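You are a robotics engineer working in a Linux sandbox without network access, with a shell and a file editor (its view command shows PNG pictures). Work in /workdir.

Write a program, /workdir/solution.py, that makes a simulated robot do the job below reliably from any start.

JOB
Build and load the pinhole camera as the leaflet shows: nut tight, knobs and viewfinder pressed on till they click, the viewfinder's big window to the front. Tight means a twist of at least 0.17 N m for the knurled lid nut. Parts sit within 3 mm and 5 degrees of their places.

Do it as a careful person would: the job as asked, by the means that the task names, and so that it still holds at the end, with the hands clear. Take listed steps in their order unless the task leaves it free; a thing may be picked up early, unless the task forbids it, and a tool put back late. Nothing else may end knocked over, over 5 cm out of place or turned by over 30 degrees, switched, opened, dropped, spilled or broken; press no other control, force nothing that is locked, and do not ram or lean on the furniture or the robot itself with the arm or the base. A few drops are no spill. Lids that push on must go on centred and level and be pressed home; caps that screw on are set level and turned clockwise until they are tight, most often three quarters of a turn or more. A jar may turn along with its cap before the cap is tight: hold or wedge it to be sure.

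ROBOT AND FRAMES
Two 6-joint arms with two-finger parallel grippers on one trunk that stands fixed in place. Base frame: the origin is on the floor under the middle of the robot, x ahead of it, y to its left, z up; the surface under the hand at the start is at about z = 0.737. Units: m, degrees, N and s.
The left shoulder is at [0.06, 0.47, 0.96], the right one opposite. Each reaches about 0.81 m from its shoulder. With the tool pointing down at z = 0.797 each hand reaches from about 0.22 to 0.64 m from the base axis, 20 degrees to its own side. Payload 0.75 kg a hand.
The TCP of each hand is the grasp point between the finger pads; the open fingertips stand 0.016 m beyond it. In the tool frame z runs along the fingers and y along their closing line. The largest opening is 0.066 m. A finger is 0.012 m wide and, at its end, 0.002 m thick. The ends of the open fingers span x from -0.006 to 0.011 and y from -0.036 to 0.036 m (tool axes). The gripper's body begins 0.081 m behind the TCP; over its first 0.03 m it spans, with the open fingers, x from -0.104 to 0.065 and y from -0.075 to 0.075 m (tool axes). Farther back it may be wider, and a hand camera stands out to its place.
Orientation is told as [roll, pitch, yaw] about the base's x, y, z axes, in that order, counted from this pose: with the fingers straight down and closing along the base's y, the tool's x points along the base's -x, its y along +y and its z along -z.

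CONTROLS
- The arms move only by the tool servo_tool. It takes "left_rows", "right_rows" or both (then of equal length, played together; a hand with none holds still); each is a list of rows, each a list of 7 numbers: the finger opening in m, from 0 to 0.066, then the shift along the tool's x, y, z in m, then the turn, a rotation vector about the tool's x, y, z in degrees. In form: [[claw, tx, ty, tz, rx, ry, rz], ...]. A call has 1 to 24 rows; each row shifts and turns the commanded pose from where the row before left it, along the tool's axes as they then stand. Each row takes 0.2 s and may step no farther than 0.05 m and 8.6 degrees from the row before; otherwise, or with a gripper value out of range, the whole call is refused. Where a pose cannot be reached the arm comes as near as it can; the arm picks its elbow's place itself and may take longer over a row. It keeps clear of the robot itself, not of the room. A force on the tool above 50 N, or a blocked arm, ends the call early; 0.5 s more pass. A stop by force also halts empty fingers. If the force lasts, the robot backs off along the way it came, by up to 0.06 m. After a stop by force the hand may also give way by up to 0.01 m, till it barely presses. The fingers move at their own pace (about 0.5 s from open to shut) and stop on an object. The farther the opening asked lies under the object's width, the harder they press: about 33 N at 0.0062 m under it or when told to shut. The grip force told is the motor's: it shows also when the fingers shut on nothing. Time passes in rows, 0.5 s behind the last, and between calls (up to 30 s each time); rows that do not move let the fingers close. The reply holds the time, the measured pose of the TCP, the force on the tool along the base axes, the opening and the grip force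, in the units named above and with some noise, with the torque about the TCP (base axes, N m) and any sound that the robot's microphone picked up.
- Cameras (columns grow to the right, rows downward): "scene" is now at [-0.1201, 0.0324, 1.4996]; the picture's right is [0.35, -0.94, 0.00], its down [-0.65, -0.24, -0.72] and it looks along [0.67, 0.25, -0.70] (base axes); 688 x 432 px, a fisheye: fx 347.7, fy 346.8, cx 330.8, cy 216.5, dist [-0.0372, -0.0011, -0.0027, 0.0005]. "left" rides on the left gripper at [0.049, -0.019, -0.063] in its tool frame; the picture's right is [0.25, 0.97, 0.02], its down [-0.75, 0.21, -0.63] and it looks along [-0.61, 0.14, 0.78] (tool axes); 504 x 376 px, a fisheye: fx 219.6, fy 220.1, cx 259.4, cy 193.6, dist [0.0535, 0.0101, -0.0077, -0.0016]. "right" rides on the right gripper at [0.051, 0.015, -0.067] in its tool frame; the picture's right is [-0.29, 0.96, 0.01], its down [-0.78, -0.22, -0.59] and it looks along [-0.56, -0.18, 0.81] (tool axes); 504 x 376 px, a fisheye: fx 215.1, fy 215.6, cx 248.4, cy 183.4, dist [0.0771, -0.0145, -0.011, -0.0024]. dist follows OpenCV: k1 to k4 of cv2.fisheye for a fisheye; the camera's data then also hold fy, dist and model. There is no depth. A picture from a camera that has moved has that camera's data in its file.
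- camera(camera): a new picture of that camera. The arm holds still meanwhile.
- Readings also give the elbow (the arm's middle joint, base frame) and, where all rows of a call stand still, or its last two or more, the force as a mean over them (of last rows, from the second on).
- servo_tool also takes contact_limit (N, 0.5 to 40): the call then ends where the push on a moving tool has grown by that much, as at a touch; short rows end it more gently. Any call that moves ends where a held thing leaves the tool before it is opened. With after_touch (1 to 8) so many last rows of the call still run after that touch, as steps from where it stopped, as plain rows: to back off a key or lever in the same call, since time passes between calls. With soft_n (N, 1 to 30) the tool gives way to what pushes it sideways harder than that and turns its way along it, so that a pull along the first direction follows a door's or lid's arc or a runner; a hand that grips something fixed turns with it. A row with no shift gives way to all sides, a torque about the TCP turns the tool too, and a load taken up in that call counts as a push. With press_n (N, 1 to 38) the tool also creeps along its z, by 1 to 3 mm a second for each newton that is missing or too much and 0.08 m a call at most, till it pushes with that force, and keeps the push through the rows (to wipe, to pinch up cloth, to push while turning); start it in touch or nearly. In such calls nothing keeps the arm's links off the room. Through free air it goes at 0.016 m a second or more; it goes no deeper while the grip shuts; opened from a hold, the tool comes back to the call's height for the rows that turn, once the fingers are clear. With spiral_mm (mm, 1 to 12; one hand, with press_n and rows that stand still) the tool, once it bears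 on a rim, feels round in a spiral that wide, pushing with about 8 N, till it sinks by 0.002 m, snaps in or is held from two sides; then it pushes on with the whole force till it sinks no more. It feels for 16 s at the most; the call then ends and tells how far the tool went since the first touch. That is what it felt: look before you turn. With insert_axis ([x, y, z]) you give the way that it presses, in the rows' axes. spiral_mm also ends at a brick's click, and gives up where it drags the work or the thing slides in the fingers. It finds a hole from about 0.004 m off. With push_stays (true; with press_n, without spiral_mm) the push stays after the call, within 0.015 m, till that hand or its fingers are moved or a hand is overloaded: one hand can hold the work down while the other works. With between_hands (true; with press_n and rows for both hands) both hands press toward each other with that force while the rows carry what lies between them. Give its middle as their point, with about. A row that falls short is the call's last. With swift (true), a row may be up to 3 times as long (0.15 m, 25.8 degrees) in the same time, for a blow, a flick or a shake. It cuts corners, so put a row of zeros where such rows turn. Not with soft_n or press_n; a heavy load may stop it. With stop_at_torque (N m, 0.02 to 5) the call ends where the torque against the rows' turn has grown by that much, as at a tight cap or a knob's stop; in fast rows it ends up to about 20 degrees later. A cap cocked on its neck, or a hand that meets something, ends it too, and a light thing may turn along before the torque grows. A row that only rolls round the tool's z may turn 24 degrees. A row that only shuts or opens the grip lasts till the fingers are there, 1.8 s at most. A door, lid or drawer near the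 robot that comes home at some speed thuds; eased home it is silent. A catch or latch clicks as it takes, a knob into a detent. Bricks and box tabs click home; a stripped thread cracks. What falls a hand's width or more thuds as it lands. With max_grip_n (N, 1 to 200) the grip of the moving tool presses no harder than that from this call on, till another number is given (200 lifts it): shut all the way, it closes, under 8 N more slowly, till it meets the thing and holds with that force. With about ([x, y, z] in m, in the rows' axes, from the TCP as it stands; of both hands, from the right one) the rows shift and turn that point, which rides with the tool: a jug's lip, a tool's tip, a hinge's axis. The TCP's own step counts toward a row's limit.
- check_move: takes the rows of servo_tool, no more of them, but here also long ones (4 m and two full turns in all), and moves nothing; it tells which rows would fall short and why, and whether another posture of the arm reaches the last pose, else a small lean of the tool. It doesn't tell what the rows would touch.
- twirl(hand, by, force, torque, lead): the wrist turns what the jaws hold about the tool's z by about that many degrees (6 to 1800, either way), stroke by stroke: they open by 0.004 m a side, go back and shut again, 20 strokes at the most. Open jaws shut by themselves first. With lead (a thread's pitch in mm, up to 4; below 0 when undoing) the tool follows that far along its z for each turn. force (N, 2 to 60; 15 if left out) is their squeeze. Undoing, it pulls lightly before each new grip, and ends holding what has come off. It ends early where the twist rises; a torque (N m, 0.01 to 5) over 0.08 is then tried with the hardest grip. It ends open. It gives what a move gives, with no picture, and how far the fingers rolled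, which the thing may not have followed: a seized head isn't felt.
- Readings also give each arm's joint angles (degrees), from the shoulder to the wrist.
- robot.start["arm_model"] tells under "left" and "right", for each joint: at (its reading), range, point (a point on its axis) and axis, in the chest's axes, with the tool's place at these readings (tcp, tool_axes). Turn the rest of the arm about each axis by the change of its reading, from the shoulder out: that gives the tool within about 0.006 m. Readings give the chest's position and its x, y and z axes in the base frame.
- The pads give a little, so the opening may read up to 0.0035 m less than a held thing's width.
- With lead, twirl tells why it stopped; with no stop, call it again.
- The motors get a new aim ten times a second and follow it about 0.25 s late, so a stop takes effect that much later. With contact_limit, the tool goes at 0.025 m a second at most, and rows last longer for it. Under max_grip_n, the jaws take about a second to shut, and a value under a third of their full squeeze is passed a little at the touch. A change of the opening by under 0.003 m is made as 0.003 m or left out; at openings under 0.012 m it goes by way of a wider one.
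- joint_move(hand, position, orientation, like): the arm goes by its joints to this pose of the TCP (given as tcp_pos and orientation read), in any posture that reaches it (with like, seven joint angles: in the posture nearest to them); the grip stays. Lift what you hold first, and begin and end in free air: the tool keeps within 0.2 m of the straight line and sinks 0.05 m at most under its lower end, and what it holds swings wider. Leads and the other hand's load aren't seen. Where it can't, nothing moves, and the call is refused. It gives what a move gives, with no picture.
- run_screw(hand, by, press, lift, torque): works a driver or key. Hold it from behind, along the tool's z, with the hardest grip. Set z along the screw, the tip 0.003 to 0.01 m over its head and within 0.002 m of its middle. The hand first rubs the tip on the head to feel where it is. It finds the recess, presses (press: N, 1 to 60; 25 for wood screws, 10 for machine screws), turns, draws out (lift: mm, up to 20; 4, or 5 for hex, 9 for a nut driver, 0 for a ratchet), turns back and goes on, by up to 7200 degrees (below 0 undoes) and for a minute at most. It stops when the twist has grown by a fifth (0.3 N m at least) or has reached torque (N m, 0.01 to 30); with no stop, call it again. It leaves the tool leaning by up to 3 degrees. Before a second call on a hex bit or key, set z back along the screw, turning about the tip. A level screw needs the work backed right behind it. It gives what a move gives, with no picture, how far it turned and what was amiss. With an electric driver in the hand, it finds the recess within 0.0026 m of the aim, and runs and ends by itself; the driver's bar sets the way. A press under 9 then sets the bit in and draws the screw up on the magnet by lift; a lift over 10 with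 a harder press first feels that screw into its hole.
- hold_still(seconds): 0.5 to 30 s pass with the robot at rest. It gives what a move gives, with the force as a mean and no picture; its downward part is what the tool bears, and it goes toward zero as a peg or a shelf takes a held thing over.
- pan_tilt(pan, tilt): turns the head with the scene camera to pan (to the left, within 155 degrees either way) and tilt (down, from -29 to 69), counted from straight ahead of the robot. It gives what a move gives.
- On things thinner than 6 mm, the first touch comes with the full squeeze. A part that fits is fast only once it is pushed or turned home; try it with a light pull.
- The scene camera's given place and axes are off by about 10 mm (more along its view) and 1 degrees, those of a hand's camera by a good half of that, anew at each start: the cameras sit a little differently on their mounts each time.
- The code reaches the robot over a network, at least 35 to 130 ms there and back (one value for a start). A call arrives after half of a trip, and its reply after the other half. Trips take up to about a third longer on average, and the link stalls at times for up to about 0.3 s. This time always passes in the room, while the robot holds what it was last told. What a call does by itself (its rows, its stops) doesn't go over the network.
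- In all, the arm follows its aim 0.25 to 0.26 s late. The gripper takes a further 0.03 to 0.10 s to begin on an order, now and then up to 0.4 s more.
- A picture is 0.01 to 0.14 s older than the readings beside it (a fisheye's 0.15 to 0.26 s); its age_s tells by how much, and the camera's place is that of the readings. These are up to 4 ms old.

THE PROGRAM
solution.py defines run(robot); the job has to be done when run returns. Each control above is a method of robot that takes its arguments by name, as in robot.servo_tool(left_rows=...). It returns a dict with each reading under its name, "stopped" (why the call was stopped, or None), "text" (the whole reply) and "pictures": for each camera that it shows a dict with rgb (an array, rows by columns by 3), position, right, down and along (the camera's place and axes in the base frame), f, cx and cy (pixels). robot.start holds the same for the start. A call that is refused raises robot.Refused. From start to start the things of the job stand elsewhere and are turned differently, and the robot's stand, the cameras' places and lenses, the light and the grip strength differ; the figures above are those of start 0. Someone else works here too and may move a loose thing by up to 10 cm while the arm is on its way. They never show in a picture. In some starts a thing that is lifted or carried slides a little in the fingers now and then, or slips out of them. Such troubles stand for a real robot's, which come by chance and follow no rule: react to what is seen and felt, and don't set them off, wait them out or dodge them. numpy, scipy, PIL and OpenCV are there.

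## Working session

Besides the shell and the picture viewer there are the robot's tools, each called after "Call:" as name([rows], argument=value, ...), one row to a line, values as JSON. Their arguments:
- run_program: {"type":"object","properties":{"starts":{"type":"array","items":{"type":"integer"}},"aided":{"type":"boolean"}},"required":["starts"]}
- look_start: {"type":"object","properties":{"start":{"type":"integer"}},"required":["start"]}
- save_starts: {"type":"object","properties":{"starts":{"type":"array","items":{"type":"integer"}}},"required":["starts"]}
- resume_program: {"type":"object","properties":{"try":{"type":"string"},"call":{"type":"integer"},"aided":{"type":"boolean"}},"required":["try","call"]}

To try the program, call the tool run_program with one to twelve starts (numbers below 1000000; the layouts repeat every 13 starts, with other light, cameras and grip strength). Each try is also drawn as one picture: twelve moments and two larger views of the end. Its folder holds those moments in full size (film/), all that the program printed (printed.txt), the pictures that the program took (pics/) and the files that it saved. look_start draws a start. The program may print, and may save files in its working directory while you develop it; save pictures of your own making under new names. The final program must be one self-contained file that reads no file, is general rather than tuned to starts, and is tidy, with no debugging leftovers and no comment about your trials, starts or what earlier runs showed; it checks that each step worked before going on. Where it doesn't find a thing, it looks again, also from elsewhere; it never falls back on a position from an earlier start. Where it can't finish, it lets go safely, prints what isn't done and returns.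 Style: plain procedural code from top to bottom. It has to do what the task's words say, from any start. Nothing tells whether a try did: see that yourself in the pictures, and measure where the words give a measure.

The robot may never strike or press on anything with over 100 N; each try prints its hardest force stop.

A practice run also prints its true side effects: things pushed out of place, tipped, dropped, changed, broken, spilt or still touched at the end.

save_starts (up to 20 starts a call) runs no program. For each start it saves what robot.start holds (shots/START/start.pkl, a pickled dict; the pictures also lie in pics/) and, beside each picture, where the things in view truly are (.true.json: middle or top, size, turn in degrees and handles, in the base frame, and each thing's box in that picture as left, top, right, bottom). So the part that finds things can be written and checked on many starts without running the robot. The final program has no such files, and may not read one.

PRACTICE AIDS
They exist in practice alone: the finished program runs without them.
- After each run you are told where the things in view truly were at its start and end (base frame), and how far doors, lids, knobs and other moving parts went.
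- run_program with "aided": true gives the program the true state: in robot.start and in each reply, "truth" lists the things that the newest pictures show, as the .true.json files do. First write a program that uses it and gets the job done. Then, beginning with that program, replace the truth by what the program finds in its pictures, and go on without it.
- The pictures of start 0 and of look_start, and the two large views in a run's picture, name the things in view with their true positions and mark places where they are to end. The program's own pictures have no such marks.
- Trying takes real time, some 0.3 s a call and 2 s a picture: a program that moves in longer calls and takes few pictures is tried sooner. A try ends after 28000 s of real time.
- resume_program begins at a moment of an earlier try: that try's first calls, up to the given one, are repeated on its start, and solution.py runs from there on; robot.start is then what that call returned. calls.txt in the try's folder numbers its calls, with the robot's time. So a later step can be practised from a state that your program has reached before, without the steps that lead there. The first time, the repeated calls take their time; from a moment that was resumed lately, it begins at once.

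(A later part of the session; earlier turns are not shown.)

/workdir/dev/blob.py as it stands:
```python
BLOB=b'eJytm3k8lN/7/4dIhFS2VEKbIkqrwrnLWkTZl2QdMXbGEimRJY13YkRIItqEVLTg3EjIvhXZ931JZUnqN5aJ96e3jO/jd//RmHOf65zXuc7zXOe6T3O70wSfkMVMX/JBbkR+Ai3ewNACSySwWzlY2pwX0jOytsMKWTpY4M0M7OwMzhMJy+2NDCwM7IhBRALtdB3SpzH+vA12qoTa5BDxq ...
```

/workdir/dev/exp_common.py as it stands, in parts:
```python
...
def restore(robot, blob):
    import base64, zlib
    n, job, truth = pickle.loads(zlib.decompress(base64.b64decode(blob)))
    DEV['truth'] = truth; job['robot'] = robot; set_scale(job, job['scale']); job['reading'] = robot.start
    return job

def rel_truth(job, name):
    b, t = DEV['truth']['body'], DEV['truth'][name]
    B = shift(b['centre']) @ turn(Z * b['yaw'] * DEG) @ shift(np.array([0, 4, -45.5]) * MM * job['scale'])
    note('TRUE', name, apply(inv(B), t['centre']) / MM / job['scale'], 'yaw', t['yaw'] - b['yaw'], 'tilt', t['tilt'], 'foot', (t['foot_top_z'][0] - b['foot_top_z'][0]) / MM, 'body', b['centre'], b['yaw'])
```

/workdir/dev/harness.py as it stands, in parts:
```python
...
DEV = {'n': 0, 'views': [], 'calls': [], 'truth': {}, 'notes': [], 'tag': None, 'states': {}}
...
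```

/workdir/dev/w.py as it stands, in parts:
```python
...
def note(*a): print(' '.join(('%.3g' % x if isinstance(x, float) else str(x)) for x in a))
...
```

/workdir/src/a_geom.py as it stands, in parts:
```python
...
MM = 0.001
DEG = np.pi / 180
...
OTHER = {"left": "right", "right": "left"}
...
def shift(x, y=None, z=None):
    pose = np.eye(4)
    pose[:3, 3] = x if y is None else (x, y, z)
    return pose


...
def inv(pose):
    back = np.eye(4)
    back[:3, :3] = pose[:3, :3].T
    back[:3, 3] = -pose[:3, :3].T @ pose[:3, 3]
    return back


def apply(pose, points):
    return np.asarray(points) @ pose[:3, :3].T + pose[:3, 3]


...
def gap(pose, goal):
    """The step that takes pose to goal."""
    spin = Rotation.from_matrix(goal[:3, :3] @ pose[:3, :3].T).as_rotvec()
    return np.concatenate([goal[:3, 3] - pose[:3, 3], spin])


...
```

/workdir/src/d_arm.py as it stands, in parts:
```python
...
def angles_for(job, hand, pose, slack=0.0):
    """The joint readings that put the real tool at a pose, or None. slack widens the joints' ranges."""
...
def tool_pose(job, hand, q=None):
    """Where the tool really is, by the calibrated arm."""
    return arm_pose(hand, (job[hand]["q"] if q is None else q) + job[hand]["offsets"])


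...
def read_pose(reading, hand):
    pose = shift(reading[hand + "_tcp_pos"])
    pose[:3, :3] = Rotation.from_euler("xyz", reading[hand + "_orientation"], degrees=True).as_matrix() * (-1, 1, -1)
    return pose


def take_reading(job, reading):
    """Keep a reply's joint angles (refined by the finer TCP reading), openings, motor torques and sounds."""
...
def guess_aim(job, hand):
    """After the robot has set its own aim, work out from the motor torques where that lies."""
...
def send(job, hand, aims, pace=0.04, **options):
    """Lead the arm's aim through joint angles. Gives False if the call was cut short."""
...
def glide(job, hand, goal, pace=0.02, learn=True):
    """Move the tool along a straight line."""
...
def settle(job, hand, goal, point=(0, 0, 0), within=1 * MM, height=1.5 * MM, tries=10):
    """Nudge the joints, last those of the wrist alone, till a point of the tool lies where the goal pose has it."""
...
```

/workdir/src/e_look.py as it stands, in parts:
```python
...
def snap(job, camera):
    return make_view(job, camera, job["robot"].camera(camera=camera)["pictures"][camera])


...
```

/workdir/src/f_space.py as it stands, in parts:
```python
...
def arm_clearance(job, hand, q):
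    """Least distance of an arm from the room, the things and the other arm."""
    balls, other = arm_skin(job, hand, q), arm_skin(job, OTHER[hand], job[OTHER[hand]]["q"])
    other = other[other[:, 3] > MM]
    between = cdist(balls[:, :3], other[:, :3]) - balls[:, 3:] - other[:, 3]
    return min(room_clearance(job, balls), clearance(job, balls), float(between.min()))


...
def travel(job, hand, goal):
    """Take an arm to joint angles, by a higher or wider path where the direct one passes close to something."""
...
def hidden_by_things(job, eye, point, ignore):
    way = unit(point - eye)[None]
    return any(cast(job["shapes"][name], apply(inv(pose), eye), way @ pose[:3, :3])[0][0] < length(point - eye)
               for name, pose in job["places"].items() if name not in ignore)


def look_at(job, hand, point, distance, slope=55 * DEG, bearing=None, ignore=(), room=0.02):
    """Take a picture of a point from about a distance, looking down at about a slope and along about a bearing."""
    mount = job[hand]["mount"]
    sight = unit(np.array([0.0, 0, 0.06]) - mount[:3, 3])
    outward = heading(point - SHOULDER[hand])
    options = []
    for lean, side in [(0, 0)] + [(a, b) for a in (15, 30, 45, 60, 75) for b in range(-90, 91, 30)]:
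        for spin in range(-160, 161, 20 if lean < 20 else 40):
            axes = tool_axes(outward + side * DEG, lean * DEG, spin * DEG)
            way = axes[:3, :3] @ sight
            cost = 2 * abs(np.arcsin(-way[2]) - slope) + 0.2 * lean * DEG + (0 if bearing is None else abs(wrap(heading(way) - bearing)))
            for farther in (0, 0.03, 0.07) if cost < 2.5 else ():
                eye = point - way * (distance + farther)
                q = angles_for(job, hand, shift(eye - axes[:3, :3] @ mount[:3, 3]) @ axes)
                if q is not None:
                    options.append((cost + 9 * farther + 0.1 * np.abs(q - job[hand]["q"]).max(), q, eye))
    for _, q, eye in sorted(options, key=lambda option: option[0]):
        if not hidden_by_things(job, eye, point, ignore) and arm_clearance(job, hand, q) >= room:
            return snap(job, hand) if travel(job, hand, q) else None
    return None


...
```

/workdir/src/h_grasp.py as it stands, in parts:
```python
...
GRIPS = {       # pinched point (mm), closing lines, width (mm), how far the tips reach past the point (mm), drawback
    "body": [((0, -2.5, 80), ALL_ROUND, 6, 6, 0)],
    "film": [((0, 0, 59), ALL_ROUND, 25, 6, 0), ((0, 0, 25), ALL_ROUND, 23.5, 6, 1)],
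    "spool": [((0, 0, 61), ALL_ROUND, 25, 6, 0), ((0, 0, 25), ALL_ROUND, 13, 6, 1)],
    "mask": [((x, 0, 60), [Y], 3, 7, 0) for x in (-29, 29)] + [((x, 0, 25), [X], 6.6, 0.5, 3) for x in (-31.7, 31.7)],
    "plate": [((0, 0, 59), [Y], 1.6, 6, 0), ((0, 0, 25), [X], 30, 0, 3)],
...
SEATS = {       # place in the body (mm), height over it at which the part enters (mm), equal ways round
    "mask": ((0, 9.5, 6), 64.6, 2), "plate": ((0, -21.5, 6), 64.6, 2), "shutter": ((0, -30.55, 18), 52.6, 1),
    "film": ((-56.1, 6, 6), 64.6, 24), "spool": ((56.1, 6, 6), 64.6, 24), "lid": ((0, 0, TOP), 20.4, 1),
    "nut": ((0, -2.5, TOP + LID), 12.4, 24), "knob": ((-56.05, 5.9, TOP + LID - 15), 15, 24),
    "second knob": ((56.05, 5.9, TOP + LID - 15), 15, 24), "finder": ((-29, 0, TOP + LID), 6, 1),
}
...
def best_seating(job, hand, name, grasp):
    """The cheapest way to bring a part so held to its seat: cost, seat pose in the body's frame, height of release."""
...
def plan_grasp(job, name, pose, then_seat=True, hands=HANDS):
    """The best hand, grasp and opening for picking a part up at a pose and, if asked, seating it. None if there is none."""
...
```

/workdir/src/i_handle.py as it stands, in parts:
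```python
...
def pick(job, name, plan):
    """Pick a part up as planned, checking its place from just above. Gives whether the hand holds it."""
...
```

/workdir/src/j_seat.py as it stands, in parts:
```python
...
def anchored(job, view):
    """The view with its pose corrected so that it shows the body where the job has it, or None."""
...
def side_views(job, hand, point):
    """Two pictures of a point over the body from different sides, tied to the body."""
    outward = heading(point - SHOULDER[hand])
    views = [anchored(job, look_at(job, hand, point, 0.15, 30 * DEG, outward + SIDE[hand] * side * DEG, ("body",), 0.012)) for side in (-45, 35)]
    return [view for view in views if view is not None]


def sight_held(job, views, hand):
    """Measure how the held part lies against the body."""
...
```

```bash
cd /workdir && cat build.py dev/harness.py dev/exp_common.py dev/exp_m1.py dev/exp_m2.py dev/w.py dev/sv.py n lay.py dev/mkres.py
```

```text
import sys,glob
src=''.join(open(f).read().rstrip('\n')+'\n\n\n' for f in sorted(glob.glob('/workdir/src/*.py')))
if len(sys.argv)>1:
    src=src.replace('def run(robot)','def main(robot)')+open('/workdir/dev/harness.py').read()
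    for f in sys.argv[1:]:
        if f!='dev': src+=open(f).read()
else:
    import re
    src='\n'.join(l for l in src.split('\n') if not re.match(r'\s*note\(',l)).rstrip('\n')+'\n'
compile(src,'solution.py','exec')
open('/workdir/solution.py','w').write(src);print(src.count('\n'),'lines')

# ================= dev harness
import pickle, time, traceback, copy
np.set_printoptions(suppress=True, linewidth=200, precision=2)
NAMES = {'pinhole camera body': 'body', 'film roll': 'film', 'empty spool': 'spool', 'frame mask': 'mask', 'pinhole plate': 'plate',
         'shutter slide': 'shutter', 'camera lid': 'lid', 'knurled lid nut': 'nut', 'winding knob': 'knob', 'viewfinder': 'finder',
         'slide holder': 'slide holder', 'knob holder': 'knob holder', 'camera leaflet': 'leaflet'}
DEV = {'n': 0, 'views': [], 'calls': [], 'truth': {}, 'notes': [], 'tag': None, 'states': {}}

class Spy:
    def __init__(s, robot):
        s.r = robot; s.start = robot.start; s.Refused = robot.Refused; s.see(robot.start)
    def see(s, r):
        DEV['last_truth'] = r.get('truth')
        for t in r.get('truth') or []:
            n = NAMES.get(t['name'], t['name'])
            if n == 'knob':
                d = {k: length(np.array(DEV['truth'][k]['centre']) - t['centre']) if k in DEV['truth'] else 0.02 for k in ('knob', 'second knob')}
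                n = min(d, key=d.get)
            DEV['truth'][n] = t
    def __getattr__(s, name):
        def call(**kw):
            r = getattr(s.r, name)(**kw); DEV['n'] += 1; s.see(r)
            DEV['calls'].append((DEV['n'], name, kw, {k: v for k, v in r.items() if k != 'pictures'}))
            return r
        return call

def note(*a):
    DEV['notes'].append('%d %s' % (DEV['n'], ' '.join(('%.3g' % x if isinstance(x, float) else str(x)) for x in a)))

def light(job):
    return copy.deepcopy({k: v for k, v in job.items() if k not in ('robot', 'shapes', 'reading', 'views')})

_make_view = make_view
def make_view(job, camera, picture):
    v = _make_view(job, camera, picture); v['n'] = DEV['n']
    st = light(job)
    DEV['views'].append({'n': DEV['n'], 'camera': camera, 'tag': DEV['tag'], 'picture': {k: x for k, x in picture.items() if k != 'rgb'}, 'job': st, 'truth': DEV['last_truth']})
    return v

def true_pose(job, name, t=None):
    t = t or DEV['truth'][name]
    return shift(t['centre']) @ turn(Z * t['yaw'] * DEG) @ turn(X * (np.pi if t['tilt'] > 150 else 0)) @ shift(-job['shapes'][name]['middle'])

def run(robot):
    t0 = time.process_time()
    try:
        main(Spy(robot))
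    except Exception:
        print(traceback.format_exc()[-1500:])
    note('cpu', time.process_time() - t0)
    open('notes.txt', 'w').write('\n'.join(DEV['notes']) + '\n')
    pickle.dump(DEV, open('dev.pkl', 'wb'))

def true_places(job):
    off = np.zeros(3)
    for n in DEV['truth']:
        if n in job['shapes'] and n != 'leaflet' and n not in job['places'] and n not in job['fitted'] and n not in [job[h]['holds'] for h in HANDS]:
            job['places'][n] = true_pose(job, n)

def seek_body(job, view, sig):
    rng = np.random.default_rng(0); best = None
    for k in range(40):
        T0 = moved(job['places']['body'], np.r_[rng.normal(0, sig, 3), 0, 0, 0] * (k > 0))
        f = fit_edges([view], job['shapes']['body'], T0, np.diag([.02] * 3 + [.1] * 3), reaches=(24, 16, 10, 5, 3, 2) if k else (8, 5, 3, 2))
        if best is None or f['share'] > best['share']: best = f
        if f['share'] > .68: break
    return best

def dev_calibrate(job, looks):
    for h in HANDS:
        park(job, OTHER[h]); DEV['tag'] = 'body'
        for k, (b, s, d) in enumerate(looks):
            p = apply(job['places']['body'], (0, 0, .055))
            v = look_at(job, h, p, d, s * DEG, heading(p - SHOULDER[h]) + b * DEG, ('body',), .03)
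            if v is None: note('no view', h, k); continue
            f = seek_body(job, v, .012); true_places(job)
            if f['share'] > .55: note_body(job, v, f); r = calibrate(job)
    note('calibrated', job['scale'], job['table'], float(np.std(r)))

def dev_start(robot):
    job = new_job(robot); true_places(job)
    for h in HANDS: park(job, h)
    robot.pan_tilt(pan=0, tilt=45); snap(job, 'scene'); true_places(job)
    dev_calibrate(job, ((0, 60, .26), (60, 60, .22), (120, 65, .2), (30, 40, .22), (-60, 45, .2), (-120, 65, .2)))
    off = apply(job['places']['body'], np.array([0, -4, 45.5]) * MM * job['scale']) - DEV['truth']['body']['centre']
    for n in job['places']:
        if n != 'body': job['places'][n] = shift(off) @ job['places'][n]
    return job

def checkpoint(job, label):
    DEV['states'][label] = (DEV['n'], light(job), copy.deepcopy(DEV['truth'])); note('CHECKPOINT', label)

def restore(robot, blob):
    import base64, zlib
    n, job, truth = pickle.loads(zlib.decompress(base64.b64decode(blob)))
    DEV['truth'] = truth; job['robot'] = robot; set_scale(job, job['scale']); job['reading'] = robot.start
    return job

def rel_truth(job, name):
    b, t = DEV['truth']['body'], DEV['truth'][name]
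    B = shift(b['centre']) @ turn(Z * b['yaw'] * DEG) @ shift(np.array([0, 4, -45.5]) * MM * job['scale'])
    note('TRUE', name, apply(inv(B), t['centre']) / MM / job['scale'], 'yaw', t['yaw'] - b['yaw'], 'tilt', t['tilt'], 'foot', (t['foot_top_z'][0] - b['foot_top_z'][0]) / MM, 'body', b['centre'], b['yaw'])
def insert(job, hand):
    arm = job[hand]; name = arm['holds']
    cost, seat, drop = best_seating(job, hand, name, {'pose': inv(arm['held']), 'width': arm['held_width']})
    entry = SEATS[name][1] * job['scale'] * MM
    at = lambda h: shift(h * Z) @ job['places']['body'] @ seat @ inv(arm['held'])
    def where():
        e = gap(seat, inv(job['places']['body']) @ tool_pose(job, hand) @ arm['held']); return e[:3] / MM, e[3:] / DEG
    note('seat', name, cost, drop, travel(job, hand, angles_for(job, hand, at(entry + .012), 5 * DEG)))
    for k in range(2):
        v = snap(job, hand); update_held(job, [v], hand); update_place(job, [v], 'body')
        ok = settle(job, hand, at(entry + (.003 if k else .007)), arm['held'][:3, 3], (.5 if k else 1.5) * MM, 1.2 * MM, 16); note(' settled', ok, *where())
    h = OTHER[hand]; p = apply(job['places']['body'] @ seat, (0, 0, entry)); DEV['tag'] = 'side ' + name
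    v = look_at(job, h, p, .17, 25 * DEG, heading(p - SHOULDER[h]) , ('body',), .01)
    pause(job, hand); note(' now', *where())
    for k in range(5):
        glide(job, hand, at(entry - .005), .002, learn=False); note(' down', *where(), arm['torques'][1:3])
        if where()[0][2] * MM < entry - .0025: break
        snap(job, h)
        glide(job, hand, at(entry + .005), .004, learn=False)
        ok = settle(job, hand, at(entry + .0025), arm['held'][:3, 3], .6 * MM, 1.2 * MM, 12); note(' settled', ok, *where())
    else:
        return False
    for z in np.linspace(entry - .005, drop, int((entry - drop) / .012) + 2)[1:]:
        glide(job, hand, at(z), .003, learn=False); note(' in', z / MM, *where(), arm['torques'][1:3])
        if where()[0][2] * MM > z + .008: break
    snap(job, h)
    let_go(job, hand); job['fitted'].append(name); DEV['tag'] = 'after ' + name
    v = snap(job, hand); update_place(job, [v], 'body'); rel_truth(job, name); park(job, h)
    return True

def main(robot):
    job = dev_start(robot)
    plan = plan_grasp(job, 'body', job['places']['body'], False); DEV['tag'] = 'body'
    note('plan', plan['hand'], plan['cost'], pick(job, 'body', plan))
    h = plan['hand']; v = snap(job, h); update_held(job, [v], h)
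    note('set', set_down(job, h, shift(.33, 0, job['table']) @ turn(Z * -75 * DEG)))
    job['stand'] += 1
    dev_calibrate(job, ((0, 70, .19), (100, 70, .16), (-100, 70, .16)))
    for name in ('film', 'spool', 'mask', 'plate', 'shutter', 'lid'):
        checkpoint(job, name); DEV['tag'] = name
        plan = plan_grasp(job, name, job['places'][name])
        if plan is None: note('no plan', name); continue
        note('plan', name, plan['hand'], plan['cost'], lean_of(job['places'][name] @ plan['pose']) / DEG)
        if not pick(job, name, plan): continue
        if not insert(job, plan['hand']): break
    checkpoint(job, 'end')
def main(robot):
    job = restore(robot, BLOB); name = 'mask'; DEV['tag'] = name
    plan = plan_grasp(job, name, job['places'][name]); hand = plan['hand']; arm = job[hand]
    pick(job, name, plan)
    cost, seat, drop = best_seating(job, hand, name, {'pose': inv(arm['held']), 'width': arm['held_width']})
    entry = SEATS[name][1] * job['scale'] * MM
    at = lambda h, y=0: shift(h * Z) @ job['places']['body'] @ shift(0, y, 0) @ seat @ inv(arm['held'])
    def where():
        e = gap(seat, inv(job['places']['body']) @ tool_pose(job, hand) @ arm['held']); return (e[:3] - entry * Z) / MM
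    travel(job, hand, angles_for(job, hand, at(entry + .012), 5 * DEG))
    settle(job, hand, at(entry + .007), arm['held'][:3, 3], 1.5 * MM, 2 * MM)
    views = side_views(job, OTHER[hand], apply(job['places']['body'] @ seat, (0, 0, entry + .01)))
    sight_held(job, views, hand)
    settle(job, hand, at(entry + .003, -.005), arm['held'][:3, 3], .8 * MM, 1.5 * MM); note('hover', where())
    e = np.eye(6) * DEG
    def step(d, tag):
        send(job, hand, [arm['aim_q'] + d] * 3); r = job['reading']
        note(tag, where(), ((arm['aim_q'] - arm['q']) / DEG)[1:5].round(2).tolist(), arm['torques'][1:3])
    for k in range(8):
        z = where()[2]; step(e[1] * .15, 'dn')
        if z < .5 and where()[2] > z - .3: break
    for j in (3, 4):
        for s in (1, 1, 1, -1, -1, -1, -1, -1, -1, 1, 1, 1): step(e[j] * s * .3, 'w%d' % j)
    v = anchored(job, snap(job, OTHER[hand])); sight_held(job, [v], hand)
import sys,glob,pickle,time,json,os;sys.path.insert(0,'/workdir/dev')
for f in sorted(glob.glob('/workdir/src/*.py')): exec(compile(open(f).read(),f,'exec'))
_mv=make_view
exec(open('/workdir/dev/harness.py').read())
make_view=_mv
def note(*a): print(' '.join(('%.3g' % x if isinstance(x, float) else str(x)) for x in a))
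from tile import tile
_s=open('/workdir/dev/v.py').read()
exec(_s[_s.index('def draw'):_s.index('def tpose')]+_s[_s.index('def refine'):]);F6=np.diag([.02]*3+[.1]*3)
def load(d):
    if not os.path.isdir(d): d=sorted(glob.glob('/workdir/runs/'+d.replace('_','_start')))[-1]
    D=pickle.load(open(d+'/dev.pkl','rb'));D['dir']=d
    for c in('left','right','scene'):
        fs=sorted(glob.glob(d+'/pics/*_%s.png'%c),key=lambda f:int(os.path.basename(f).split('_')[0]));k=0
        for r in D['views']:
            if r['camera']==c:
                if r['n']>0:k+=1
                r['file']=fs[k] if k<len(fs) else None
    return D
def jobat(D,rec,final=False):
    job=copy.deepcopy(rec['job'])
    if final:
        last=D['views'][-1]['job']
        for h in HANDS:
            for k in('offsets','mount','fingers_seen'):job[h][k]=last[h][k]
        for k in('table','scale','scene_error'):job[k]=last[k]
    set_scale(job,job['scale']);return job
def getview(D,rec,final=False):
    if isinstance(rec,int): rec=[r for r in D['views'] if r['n']>=rec][0]
    job=jobat(D,rec,final)
    rgb=np.ascontiguousarray(cv2.imread(rec['file'])[...,::-1])
    v=make_view(job,rec['camera'],{**rec['picture'],'rgb':rgb});v.update(n=rec['n'],tag=rec['tag'],truth=rec['truth'])
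    return job,v
def pic(v,gam=.6,label=None,flip=True):
    im=(255*(v['rgb'][...,::-1]/255.)**gam).astype(np.uint8)
    if flip and v['camera']!='scene':im=im[::-1,::-1]
    im=im.copy();cv2.putText(im,label or '%s %s'%(v['n'],v['tag']),(3,14),0,.5,(0,255,0),1);return im
def virt(v,target,half,n=300,gam=.6,label=None,asp=1):
    p=v['pose'][:3,3];a=unit(np.array(target)-p);r=unit(np.cross(a,Z));d=np.cross(a,r)
    u,w=np.meshgrid(np.linspace(-half,half,n),np.linspace(-half*asp,half*asp,int(n*asp)))
    uv=project(v,np.array(target)+u[...,None]*r+w[...,None]*d).astype(np.float32)
    im=cv2.remap(np.ascontiguousarray(v['image'][...,::-1]),uv[...,0],uv[...,1],cv2.INTER_CUBIC)
    im=(255*np.clip(im*.85,0,1)**gam).astype(np.uint8)
    if label:cv2.putText(im,label,(3,14),0,.45,(0,120,0),1)
    return im
if os.path.exists('/tmp/a.png'):os.remove('/tmp/a.png')
RUNS=['012_1']+['013_%d'%k for k in(0,2,3,4,5,6,7,8,9,10,11,12)];RUNS[0],RUNS[1]=RUNS[1],RUNS[0]
def truthat(D,n,name):
    best=None
    for k,_,_,r in D['calls']:
        for t in r.get('truth') or []:
            if NAMES.get(t['name'])==name and (best is None or abs(k-n)<best[0]):best=(abs(k-n),t)
def offset(D):
    job=jobat(D,D['views'][-1]);return apply(job['places']['body'],np.array([0,-4,45.5])*MM*job['scale'])-D['truth']['body']['centre']
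exec(open('/workdir/dev/w.py').read())
# sv.py RUN cols scale n[:half[:name]]...   overlay with the program's beliefs
D=load(sys.argv[1]);ims=[]
if len(sys.argv)<5:print([(r['n'],r['camera'][0],r['tag']) for r in D['views']]);sys.exit()
for a in sys.argv[4:]:
    a=a.split(':');job,v=getview(D,int(a[0]));lab='%s %s'%(v['n'],v['tag'])
    if len(a)>1:
        P={**job['places'],**{job[h]['holds']:tool_pose(job,h)@job[h]['held'] for h in HANDS if job[h]['holds']}}
        p=apply(job['places']['body'],(0,0,.075)) if len(a)<3 else apply(tool_pose(job,a[2]),PAD) if a[2] in HANDS else apply(P[a[2]],job['shapes'][a[2]]['middle'])
        ims.append(virt(v,p,float(a[1])*MM,504,.6,lab,376/504));continue
    im=draw(v,surroundings(job,None),1,None,flip=False)
    e=cv2.Canny((v['free']*255).astype(np.uint8),50,100)>0;im[e]=(0,200,255)
    if v['camera']!='scene':im=im[::-1,::-1].copy()
    cv2.putText(im,lab,(3,14),0,.5,(0,255,0),1);ims.append(im)
tile(ims,int(sys.argv[2]),s=float(sys.argv[3]))
#!/bin/bash
# ./n 014_1 : compact notes
d=$(ls -d /workdir/runs/${1/_/_start} | tail -1); sed 's/  */ /g; s/\[ /[/g; s/ \]/]/g; s/\([0-9]\.[0-9]\)[0-9]\([] ]\)/\1\2/2g' $d/notes.txt; cat $d/printed.txt
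import json,pickle,sys
ab={'pinhole camera body':'body','film roll':'film','empty spool':'spool','frame mask':'mask','pinhole plate':'plate','shutter slide':'shut','camera lid':'lid','knurled lid nut':'nut','winding knob':'knob','viewfinder':'vf','slide holder':'SH','knob holder':'KH'}
for s in map(int,sys.argv[1:]):
    T=json.load(open(f'shots/{s}/pics/000_scene.true.json'))['things']
    print(s,'L',T[0]['size'][0],'z',T[0]['foot_top_z'][0],' | '.join('%s %d,%d y%d%s'%(ab.get(t['name'],t['name']),t['centre'][0]*1000,t['centre'][1]*1000,t['yaw'],(' T%d'%t['tilt'] if t['tilt']>4 else '')) for t in T))
import sys,pickle,base64,zlib,glob
d=sorted(glob.glob('/workdir/runs/'+sys.argv[1].replace('_','_start')))[-1]
st=pickle.load(open(d+'/dev.pkl','rb'))['states'][sys.argv[2]]
open('/workdir/dev/blob.py','w').write('BLOB=%r\n'%base64.b64encode(zlib.compress(pickle.dumps(st))));print(d,'call',st[0])
```

View /workdir/start0/pics/000_scene.png

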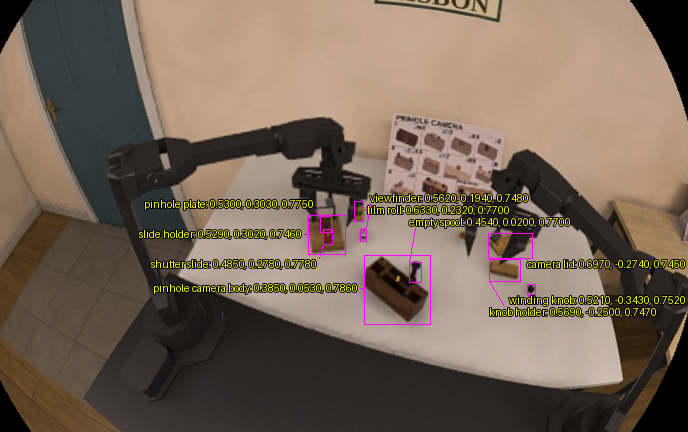

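```bash
cd /workdir && ./n 015_1 | head -30; python3 lay.py 1 5 6 7
```

```text
5 place mask 0.935 252 [0.92 -0.7 -6.2] [0.0 0.3 -1.0]
16 closed mask 2.2 2.99 [0.8 1.0 -0.1]
20 no path right -11 9.58
23 anchor 0.747 596 [0.72 -0.7 0.5] [-0.1 0.1 0.2]
23 sight mask 0.691 298 [10.19 7.3 1.7] [-4.9 1.6 -0.0]
27 hover [0.01 -5.0 1.7]
28 dn [0.89 -4.6 2.2] [-0.28, -0.77, 0.25, -0.1] [-2.3 -0.0]
29 dn [1. -5.41 -0.5] [-0.43, -0.76, 0.09, -0.0] [-1.6 2.5]
30 dn [0.62 -5.5 -0.9] [-0.33, -0.75, 0.11, -0.0] [-1.9 1.9]
31 dn [0.66 -5.4 -1.8] [-0.32, -0.68, 0.13, -0.0] [-2.7 0.2]
32 dn [1.22 -5.3 -1.8] [-0.18, -0.66, 0.12, 0.0] [-2.8 -0.3]
33 w3 [1.35 -5.2 -1.8] [-0.15, -0.72, 0.4, 0.1] [-2.9 -0.5]
34 w3 [1.78 -5.8 -1.7] [-0.17, -0.67, 0.38, 0.1] [-3.1 1.5]
35 w3 [1.83 -6.1 -1.7] [-0.2, -0.62, 0.47, 0.0] [-2.7 -1.1]
36 w3 [1.81 -6.2 -1.8] [-0.2, -0.64, 0.15, 0.0] [-3.1 -0.3]
37 w3 [1.96 -6.1 -1.8] [-0.21, -0.62, -0.13, 0.0] [-3.2 1.5]
38 w3 [1.99 -6.0 -1.8] [-0.21, -0.61, -0.43, 0.0] [-3.0 1.2]
39 w3 [1.8 -2.75 -2.0] [-0.49, -0.14, 0.01, -0.2] [-2.7 1.8]
40 w3 [1.83 -2.6 -2.0] [-0.5, -0.13, -0.28, -0.2] [-2.0 1.3]
41 w3 [1.57 -0.6 -1.9] [-0.46, -0.18, -0.14, -0.1] [-1.8 0.1]
42 w3 [1.57 -0.6 -1.9] [-0.46, -0.18, 0.16, -0.1] [-2.8 -0.8]
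43 w3 [2.64 -2.4 -1.6] [-0.45, -0.15, 0.08, -0.0] [-2.5 -1.3]
44 w3 [2.8 -2.76 -1.8] [-0.48, -0.15, 0.28, -0.0] [-2.3 0.6]
45 w4 [2.78 -2.9 -1.9] [-0.48, -0.15, 0.19, 0.2] [-2.3 -1.1]
46 w4 [2.19 -3.0 -1.9] [-0.47, -0.16, 0.2, 0.4] [-2.0 -0.3]
47 w4 [0.47 -4.8 -2.4] [-0.55, -0.09, -0.01, 0.2] [-1.7 0.0]
48 w4 [0.27 -4.7 -2.4] [-0.53, -0.12, -0.01, -0.0] [-1.8 -1.4]
49 w4 [0.29 -4.6 -2.4] [-0.53, -0.11, 0.02, -0.3] [-2.3 1.0]
50 w4 [2.09 -3.9 -2.5] [-0.54, -0.15, 0.03, -0.2] [-2.1 -2.1]
51 w4 [3.57 -3.6 -2.7] [-0.49, -0.32, 0.02, 0.0] [-2.3 -3.1]
1 L 0.151 z 0.739 body 374,69 y-111 | film 610,34 y-104 | spool 424,-4 y93 | mask 632,280 y83 | plate 586,286 y-97 | shut 542,292 y-98 | lid 652,-403 y-11 | knob 577,-236 y46 | knob 569,-280 y76 | vf 578,203 y-105 | SH 588,286 y-97 | KH 573,-258 y-100
5 L 0.145 z 0.741 body 560,27 y-1 | film 657,125 y71 | spool 416,112 y-15 | mask 572,314 y-120 | plate 536,335 y-120 | shut 500,356 y60 | lid 600,-241 y-105 | nut 548,-58 y126 | knob 468,-189 y21 | knob 485,-228 y-78 | vf 542,122 y15 | KH 476,-209 y-67 | SH 535,336 y-120
6 L 0.158 z 0.741 body 499,166 y109 | film 732,355 y-72 | spool 722,-263 y-102 | mask 500,384 y120 | plate 461,361 y-60 | shut 417,336 y-60 | lid 632,118 y114 | nut 463,-53 y46 | knob 538,-191 y62 | knob 561,-232 y1 | vf 624,285 y36 | KH 549,-212 y-61 | SH 460,361 y-60
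7 L 0.16 z 0.742 body 572,3 y-166 | film 487,-278 y73 | spool 665,129 y-80 | mask 546,324 y91 | plate 498,323 y-89 | shut 449,322 y-89 | lid 384,-82 y-163 | nut 560,-112 y-178 | knob 550,-193 y73 | knob 561,-239 y167 | vf 483,234 y164 | SH 499,323 y-89 | KH 556,-216 y-76
```

```bash
cd /workdir && python3 - <<'E'
import re
s=open('src/f_space.py').read()
s=s.replace('''    for _, q, eye in sorted(options, key=lambda option: option[0]):
        if not hidden_by_things(job, eye, point, ignore) and arm_clearance(job, hand, q) >= room:
            return snap(job, hand) if travel(job, hand, q) else None
    return None
''','''    blocked = 0
    for _, q, eye in sorted(options, key=lambda option: option[0]):
        if blocked < 5 and not hidden_by_things(job, eye, point, ignore) and arm_clearance(job, hand, q) >= room + 0.01 * blocked:
            if travel(job, hand, q):
                return snap(job, hand)
            blocked += 1
    return None
''').replace('room + 0.01 * blocked','min(room + 0.006 * blocked, 0.039)')
open('src/f_space.py','w').write(s)
E
cat > dev/exp_m2.py <<'E'
def main(robot):
    job = restore(robot, BLOB); name = 'mask'; DEV['tag'] = name
    GRIPS['mask'] = [((x, 0, 52), [Y], 3, 8, 0) for x in (-31, 31)]
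    plan = plan_grasp(job, name, job['places'][name]); hand = plan['hand']; arm = job[hand]
    note('plan', gap(np.eye(4), plan['pose'])[:3] / MM, plan['pose'][:3, 2], inv(plan['pose'])[:3, 3] / MM)
    pick(job, name, plan)
    cost, seat, drop = best_seating(job, hand, name, {'pose': inv(arm['held']), 'width': arm['held_width']})
    entry = SEATS[name][1] * job['scale'] * MM
    at = lambda h, y=0, x=0: shift(h * Z) @ job['places']['body'] @ shift(x, y, 0) @ seat @ inv(arm['held'])
    def where():
        e = gap(seat, inv(job['places']['body']) @ tool_pose(job, hand) @ arm['held']); return np.r_[(e[:3] - entry * Z) / MM, e[3:] / DEG]
    travel(job, hand, angles_for(job, hand, at(entry + .014), 5 * DEG))
    settle(job, hand, at(entry + .01), arm['held'][:3, 3], 1.5 * MM, 2 * MM)
    P = apply(job['places']['body'] @ seat, (0, 0, entry + .01))
    views = side_views(job, OTHER[hand], P) + [anchored(job, snap(job, hand))]
    sight_held(job, [v for v in views if v], hand); note('w', where()); rel_truth(job, name)
    def look():
        views = [anchored(job, snap(job, h)) for h in (hand, OTHER[hand])]
        sight_held(job, [v for v in views if v], hand); note('w', where()); rel_truth(job, name)
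    settle(job, hand, at(entry + .004, .005), arm['held'][:3, 3], .8 * MM, 1.5 * MM); note('hover', where()); look()
    e = np.eye(6) * DEG
    def step(d, tag):
        send(job, hand, [arm['aim_q'] + d] * 3); r = job['reading']
        note(tag, where()[:3], ((arm['aim_q'] - arm['q']) / DEG)[1:5].round(2).tolist(), arm['torques'][1:3])
    for k in range(8):
        step(e[1] * .25, 'dn')
        if arm['torques'][1] < -3.6: break
    for j in (3, 4):
        for s in (1, 1, 1): step(e[j] * s * .35, 'w%d' % j)
        look()
        for s in (-2, -1, -1): step(e[j] * s * .35, 'w%d' % j)
        step(e[j] * .35, 'w%d' % j)
    look()
    glide(job, hand, at(entry + .005, .002), .004)
    settle(job, hand, at(entry + .002, .002), arm['held'][:3, 3], .8 * MM, 1.5 * MM); look()
    down = read_pose(job['reading'], hand)[:3, :3].T @ -Z
    down = tool_pose(job, hand)[:3, :3].T @ -Z
    r = take_reading(job, robot.servo_tool(**{hand + '_rows': [[0.0] * 7] * 4}, press_n=3, spiral_mm=4, insert_axis=down.tolist()))
    print(r['text'][:900], r['stopped'], list(r)); guess_aim(job, hand); look()
E
python3 build.py dev/exp_common.py dev/blob.py dev/exp_m2.py
```

```text
1338 lines
```

Call:
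resume_program(try="runs/014_start1", call=147, aided=true)

```text
start 1: the program ran to its end; ended at 408 s after 71 calls; force stops 0; side effects: pin mask is still touched; picture: runs/016_start1/film.png
truly, at the start (base frame, m): pinhole camera body middle [0.374, 0.069, 0.785], turned -111.0 degrees; film roll middle [0.61, 0.034, 0.771], turned -104.0 degrees; empty spool middle [0.424, -0.004, 0.771], turned 93.0 degrees; frame mask middle [0.632, 0.28, 0.776], turned 83.0 degrees; pinhole plate middle [0.586, 0.286, 0.776], turned -97.0 degrees; shutter slide middle [0.542, 0.292, 0.778], turned -98.0 degrees; camera lid middle [0.652, -0.403, 0.747], turned -11.0 degrees; winding knob middle [0.577, -0.236, 0.758], turned 46.0 degrees; winding knob middle [0.569, -0.28, 0.758], turned 76.0 degrees; viewfinder middle [0.578, 0.203, 0.75], turned -105.0 degrees; slide holder middle [0.588, 0.286, 0.748], turned -97.0 degrees; knob holder middle [0.573, -0.258, 0.749], turned -100.0 degrees
truly, at the end (base frame, m): pinhole camera body middle [0.328, 0.001, 0.785], turned -75.0 degrees; film roll middle [0.322, 0.056, 0.783], turned -19.0 degrees; empty spool middle [0.352, -0.05, 0.777], turned 89.0 degrees; frame mask middle [0.346, -0.011, 0.842], turned 106.0 degrees; pinhole plate middle [0.592, 0.285, 0.776], turned -98.0 degrees; shutter slide middle [0.545, 0.292, 0.778], turned -98.0 degrees; camera lid middle [0.652, -0.403, 0.747], turned -11.0 degrees; viewfinder middle [0.578, 0.203, 0.75], turned -105.0 degrees; knob holder middle [0.573, -0.258, 0.749], turned -100.0 degrees; slide holder middle [0.591, 0.286, 0.748], turned -98.0 degrees
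clock: 407.5
left_tcp_pos: [0.3378, 0.0243, 0.8678]
left_orientation: [-2.1, -3.7, -68.2]
left_force: [9.5, -13.2, 6.7]
left_mean force: [3.58, -3.37, 6.34]
left_ft_torque: [0.28, 0.28, 0.02]
left_grip_width: 0.0019
left_grasp_force: 33.0
left_joint angles: [57.0, 37.4, 0.0, 71.2, 3.0, 68.3, -12.3]
left_elbow: [0.185, 0.2781, 1.162]
right_tcp_pos: [0.3675, -0.0816, 0.8727]
right_orientation: [59.5, -10.7, 37.3]
right_force: [2.0, 0.3, 0.4]
right_mean force: [-12.34, -8.86, 4.5]
right_ft_torque: [-0.07, -0.1, -0.12]
right_grip_width: 0.0659
right_grasp_force: 0.2
right_joint angles: [31.2, 37.7, 0.0, 91.2, 65.9, 71.7, -47.4]
right_elbow: [0.2568, -0.3511, 1.161]
left joints allow a turn about the tool's z of: [160.0, -180.0]
the left tool went since the first touch: [-0.0004, 0.0005, -0.0058]
chest position: [-0.0, 0.0001, 0.9601]
chest axes: [[1.0, 0.0, 0.0001], [0.0, 1.0, -0.0001], [-0. stopped in row 4 (left hand): it sank and bears again, or is held from two sides; the commanded pose is now the measured one ['stopped', 'text', 'clock', 'left_tcp_pos', 'left_orientation', 'left_force', 'left_mean force', 'left_ft_torque', 'left_grip_width', 'left_grasp_force', 'left_joint angles', 'left_elbow', 'right_tcp_pos', 'right_orientation', 'right_force', 'right_mean force', 'right_ft_torque', 'right_grip_width', 'right_grasp_force', 'right_joint angles', 'right_elbow', "left joints allow a turn about the tool's z of", 'the left tool went since the first touch', 'chest position', 'chest axes', 'head pan, tilt', 'stopped in row 4 (left hand)', 'truth', 'pictures']
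```

```bash
cd /workdir && ./n 016_1 | grep -v '^[a-z]' | cut -c1-150; python3 dev/sv.py 016_1
```

```text
0 plan [27.92 0.6 59.2] [0. -0.0 -1.] [-27.9 -4.5 59.0]
4 place mask 0.932 251 [0.63 -0.5 -5.8] [0.2 0.5 -0.9]
11 closed mask 1.9 2.99 [-0.9 1.2 0.1]
15 no path right -7.25 10.3
18 anchor 0.725 692 [0.75 -1.0 0.3] [-0.0 0.2 -0.1]
20 anchor 0.791 602 [0.66 -0.6 0.4] [-0.0 0.1 0.2]
21 anchor 0.877 134 [0.28 0.5 -0.3] [0.3 -0.3 0.1]
21 sight mask 0.76 618 [2.3 5.1 1.2] [-5.3 2.7 0.3]
21 w [-2.84 4.6 9.3 5.8 2.7 -0.0]
21 TRUE mask [-0.95 10.8 113.6] yaw 180 tilt 6 foot 80 body [0.326, 0.002, 0.785] -74
31 hover [-2.03 5.0 -0. 0.7 0.7 0.1]
32 anchor 0.897 124 [0.69 0.5 0.0] [0.0 -0.7 0.1]
33 anchor 0.81 581 [0.6 -0.6 0.3] [-0.1 0.1 0.2]
33 sight mask 0.727 261 [5.6 0.68 0.2] [0.3 1.4 -0.1]
33 w [-7.62 5.7 -0.3 0.4 2.2 0.3]
33 TRUE mask [-1.08 14.0 104.6] yaw 180 tilt 1 foot 72 body [0.326, 0.002, 0.785] -74
34 dn [-7.83 5.7 -0.8] [-0.13, -0.71, 0.11, 0.0] [-2.9 -0.7]
35 dn [-7.58 5.8 -0.8] [0.04, -0.56, 0.0, -0.0] [-3.8 1.2]
36 w3 [-7.58 5.8 -0.8] [0.04, -0.56, 0.35, -0.0] [-4.2 1.2]
37 w3 [-7.69 5.5 -0.9] [-0.2, -0.14, 0.34, -0.5] [-4.6 -2.1]
38 w3 [-7.67 5.5 -0.9] [-0.22, -0.11, 0.51, -0.5] [-4.5 -1.5]
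39 anchor 0.892 120 [0.86 0.4 0.1] [0.0 -0.7 0.2]
40 anchor 0.808 583 [0.7 -0.77 0.3] [-0.1 0.1 0.2]
40 sight mask 0.772 265 [2.61 0.4 0.7] [0.1 -0.3 -0.1]
40 w [-10.27 5.9 -1.7 -0.3 2.1 0.6]
40 TRUE mask [-0.81 15. 103.6] yaw 181 tilt 1 foot 72 body [0.326, 0.002, 0.785] -74
41 w3 [-10.17 6. -1.9] [-0.24, -0.11, -0.13, -0.5] [-4.0 -2.4]
42 w3 [-9.88 7.2 -1.7] [-0.21, -0.12, -0.16, -0.3] [-3.7 -2.0]
43 w3 [-9.88 7.2 -1.7] [-0.21, -0.12, -0.51, -0.3] [-4.1 -1.2]
44 w3 [-9.88 7.2 -1.7] [-0.21, -0.12, -0.16, -0.3] [-4.2 -2.2]
45 w4 [-9.88 7.2 -1.7] [-0.21, -0.12, -0.16, -0.0] [-4.5 -2.4]
46 w4 [-10.29 7.2 -1.8] [-0.29, 0.01, -0.13, 0.1] [-2.9 0.2]
47 w4 [-10.29 7.2 -1.8] [-0.29, 0.01, -0.13, 0.4] [-2.7 -1.6]
48 anchor 0.892 119 [0.69 0.0 0.0] [0.0 -0.7 0.1]
49 anchor 0.806 584 [0.81 -0.7 0.3] [-0.1 0.1 0.2]
49 sight mask 0.784 239 [0.17 -0.1 0.7] [0.4 -1.1 0.0]
49 w [-10.45 7.1 -2.5 -0.4 1.0 0.3]
49 TRUE mask [-0.81 15. 103.6] yaw 180 tilt 1 foot 72 body [0.327, 0.002, 0.785] -74
50 w4 [-10.1 7.35 -2.4] [-0.27, -0.01, -0.07, -0.1] [-4.6 -4.3]
51 w4 [-10.07 7.4 -2.4] [-0.28, -0.0, -0.05, -0.4] [-5.8 -1.2]
52 w4 [-9.81 8.0 -2.5] [-0.29, -0.0, -0.05, -0.7] [-6.0 -4.0]
53 w4 [-9.86 8.2 -2.5] [-0.29, 0.0, -0.05, -0.3] [-5.1 -3.1]
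54 anchor 0.891 120 [1.15 0.2 -0.0] [0.1 -0.8 0.0]
55 anchor 0.804 589 [1.14 -0.9 0.3] [-0.0 0.1 0.0]
55 sight mask 0.803 236 [-0.13 -0.6 0.2] [0.2 -0.8 -0.1]
55 w [-9.71 7.5 -2.7 -0.5 0.0 0.3]
55 TRUE mask [-0.81 15. 103.6] yaw 180 tilt 1 foot 72 body [0.327, 0.002, 0.785] -74
67 anchor 0.904 156 [1.68 0.0 -0.3] [0.3 -0.4 -0.6]
68 anchor 0.81 600 [2.0 -1.3 0.4] [-0.0 0.1 -0.6]
68 sight mask 0.692 330 [1.76 -0.6 -0.3] [-0.3 1.2 -0.8]
68 w [-0.08 1.3 6.5 0.1 1.3 1.0]
68 TRUE mask [9.7 8.97 112.6] yaw 181 tilt 1 foot 81 body [0.328, 0.001, 0.785] -75
70 anchor 0.927 132 [1.96 0.0 -0.7] [0.5 -0.4 -0.6]
71 anchor 0.776 591 [2.12 -1.5 0.3] [-0.1 0.1 -0.6]
71 sight mask 0.514 254 [3.46 -1.2 -8.1] [2.7 4.9 1.5]
71 w [3.14 0.8 -0.7 -1.8 3.8 -0.5]
71 TRUE mask [16.29 10.3 102.6] yaw 181 tilt 9 foot 66 body [0.328, 0.001, 0.785] -75
71 cpu 3.73
[(4, 'l', 'mask'), (18, 'r', 'mask'), (20, 'r', 'mask'), (21, 'l', 'mask'), (32, 'l', 'mask'), (33, 'r', 'mask'), (39, 'l', 'mask'), (40, 'r', 'mask'), (48, 'l', 'mask'), (49, 'r', 'mask'), (54, 'l', 'mask'), (55, 'r', 'mask'), (67, 'l', 'mask'), (68, 'r', 'mask'), (70, 'l', 'mask'), (71, 'r', 'mask')]
```

```bash
cd /workdir && python3 dev/sv.py 016_1 3 1 18 20 21 33 32 71
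```

```text
(no output)
```

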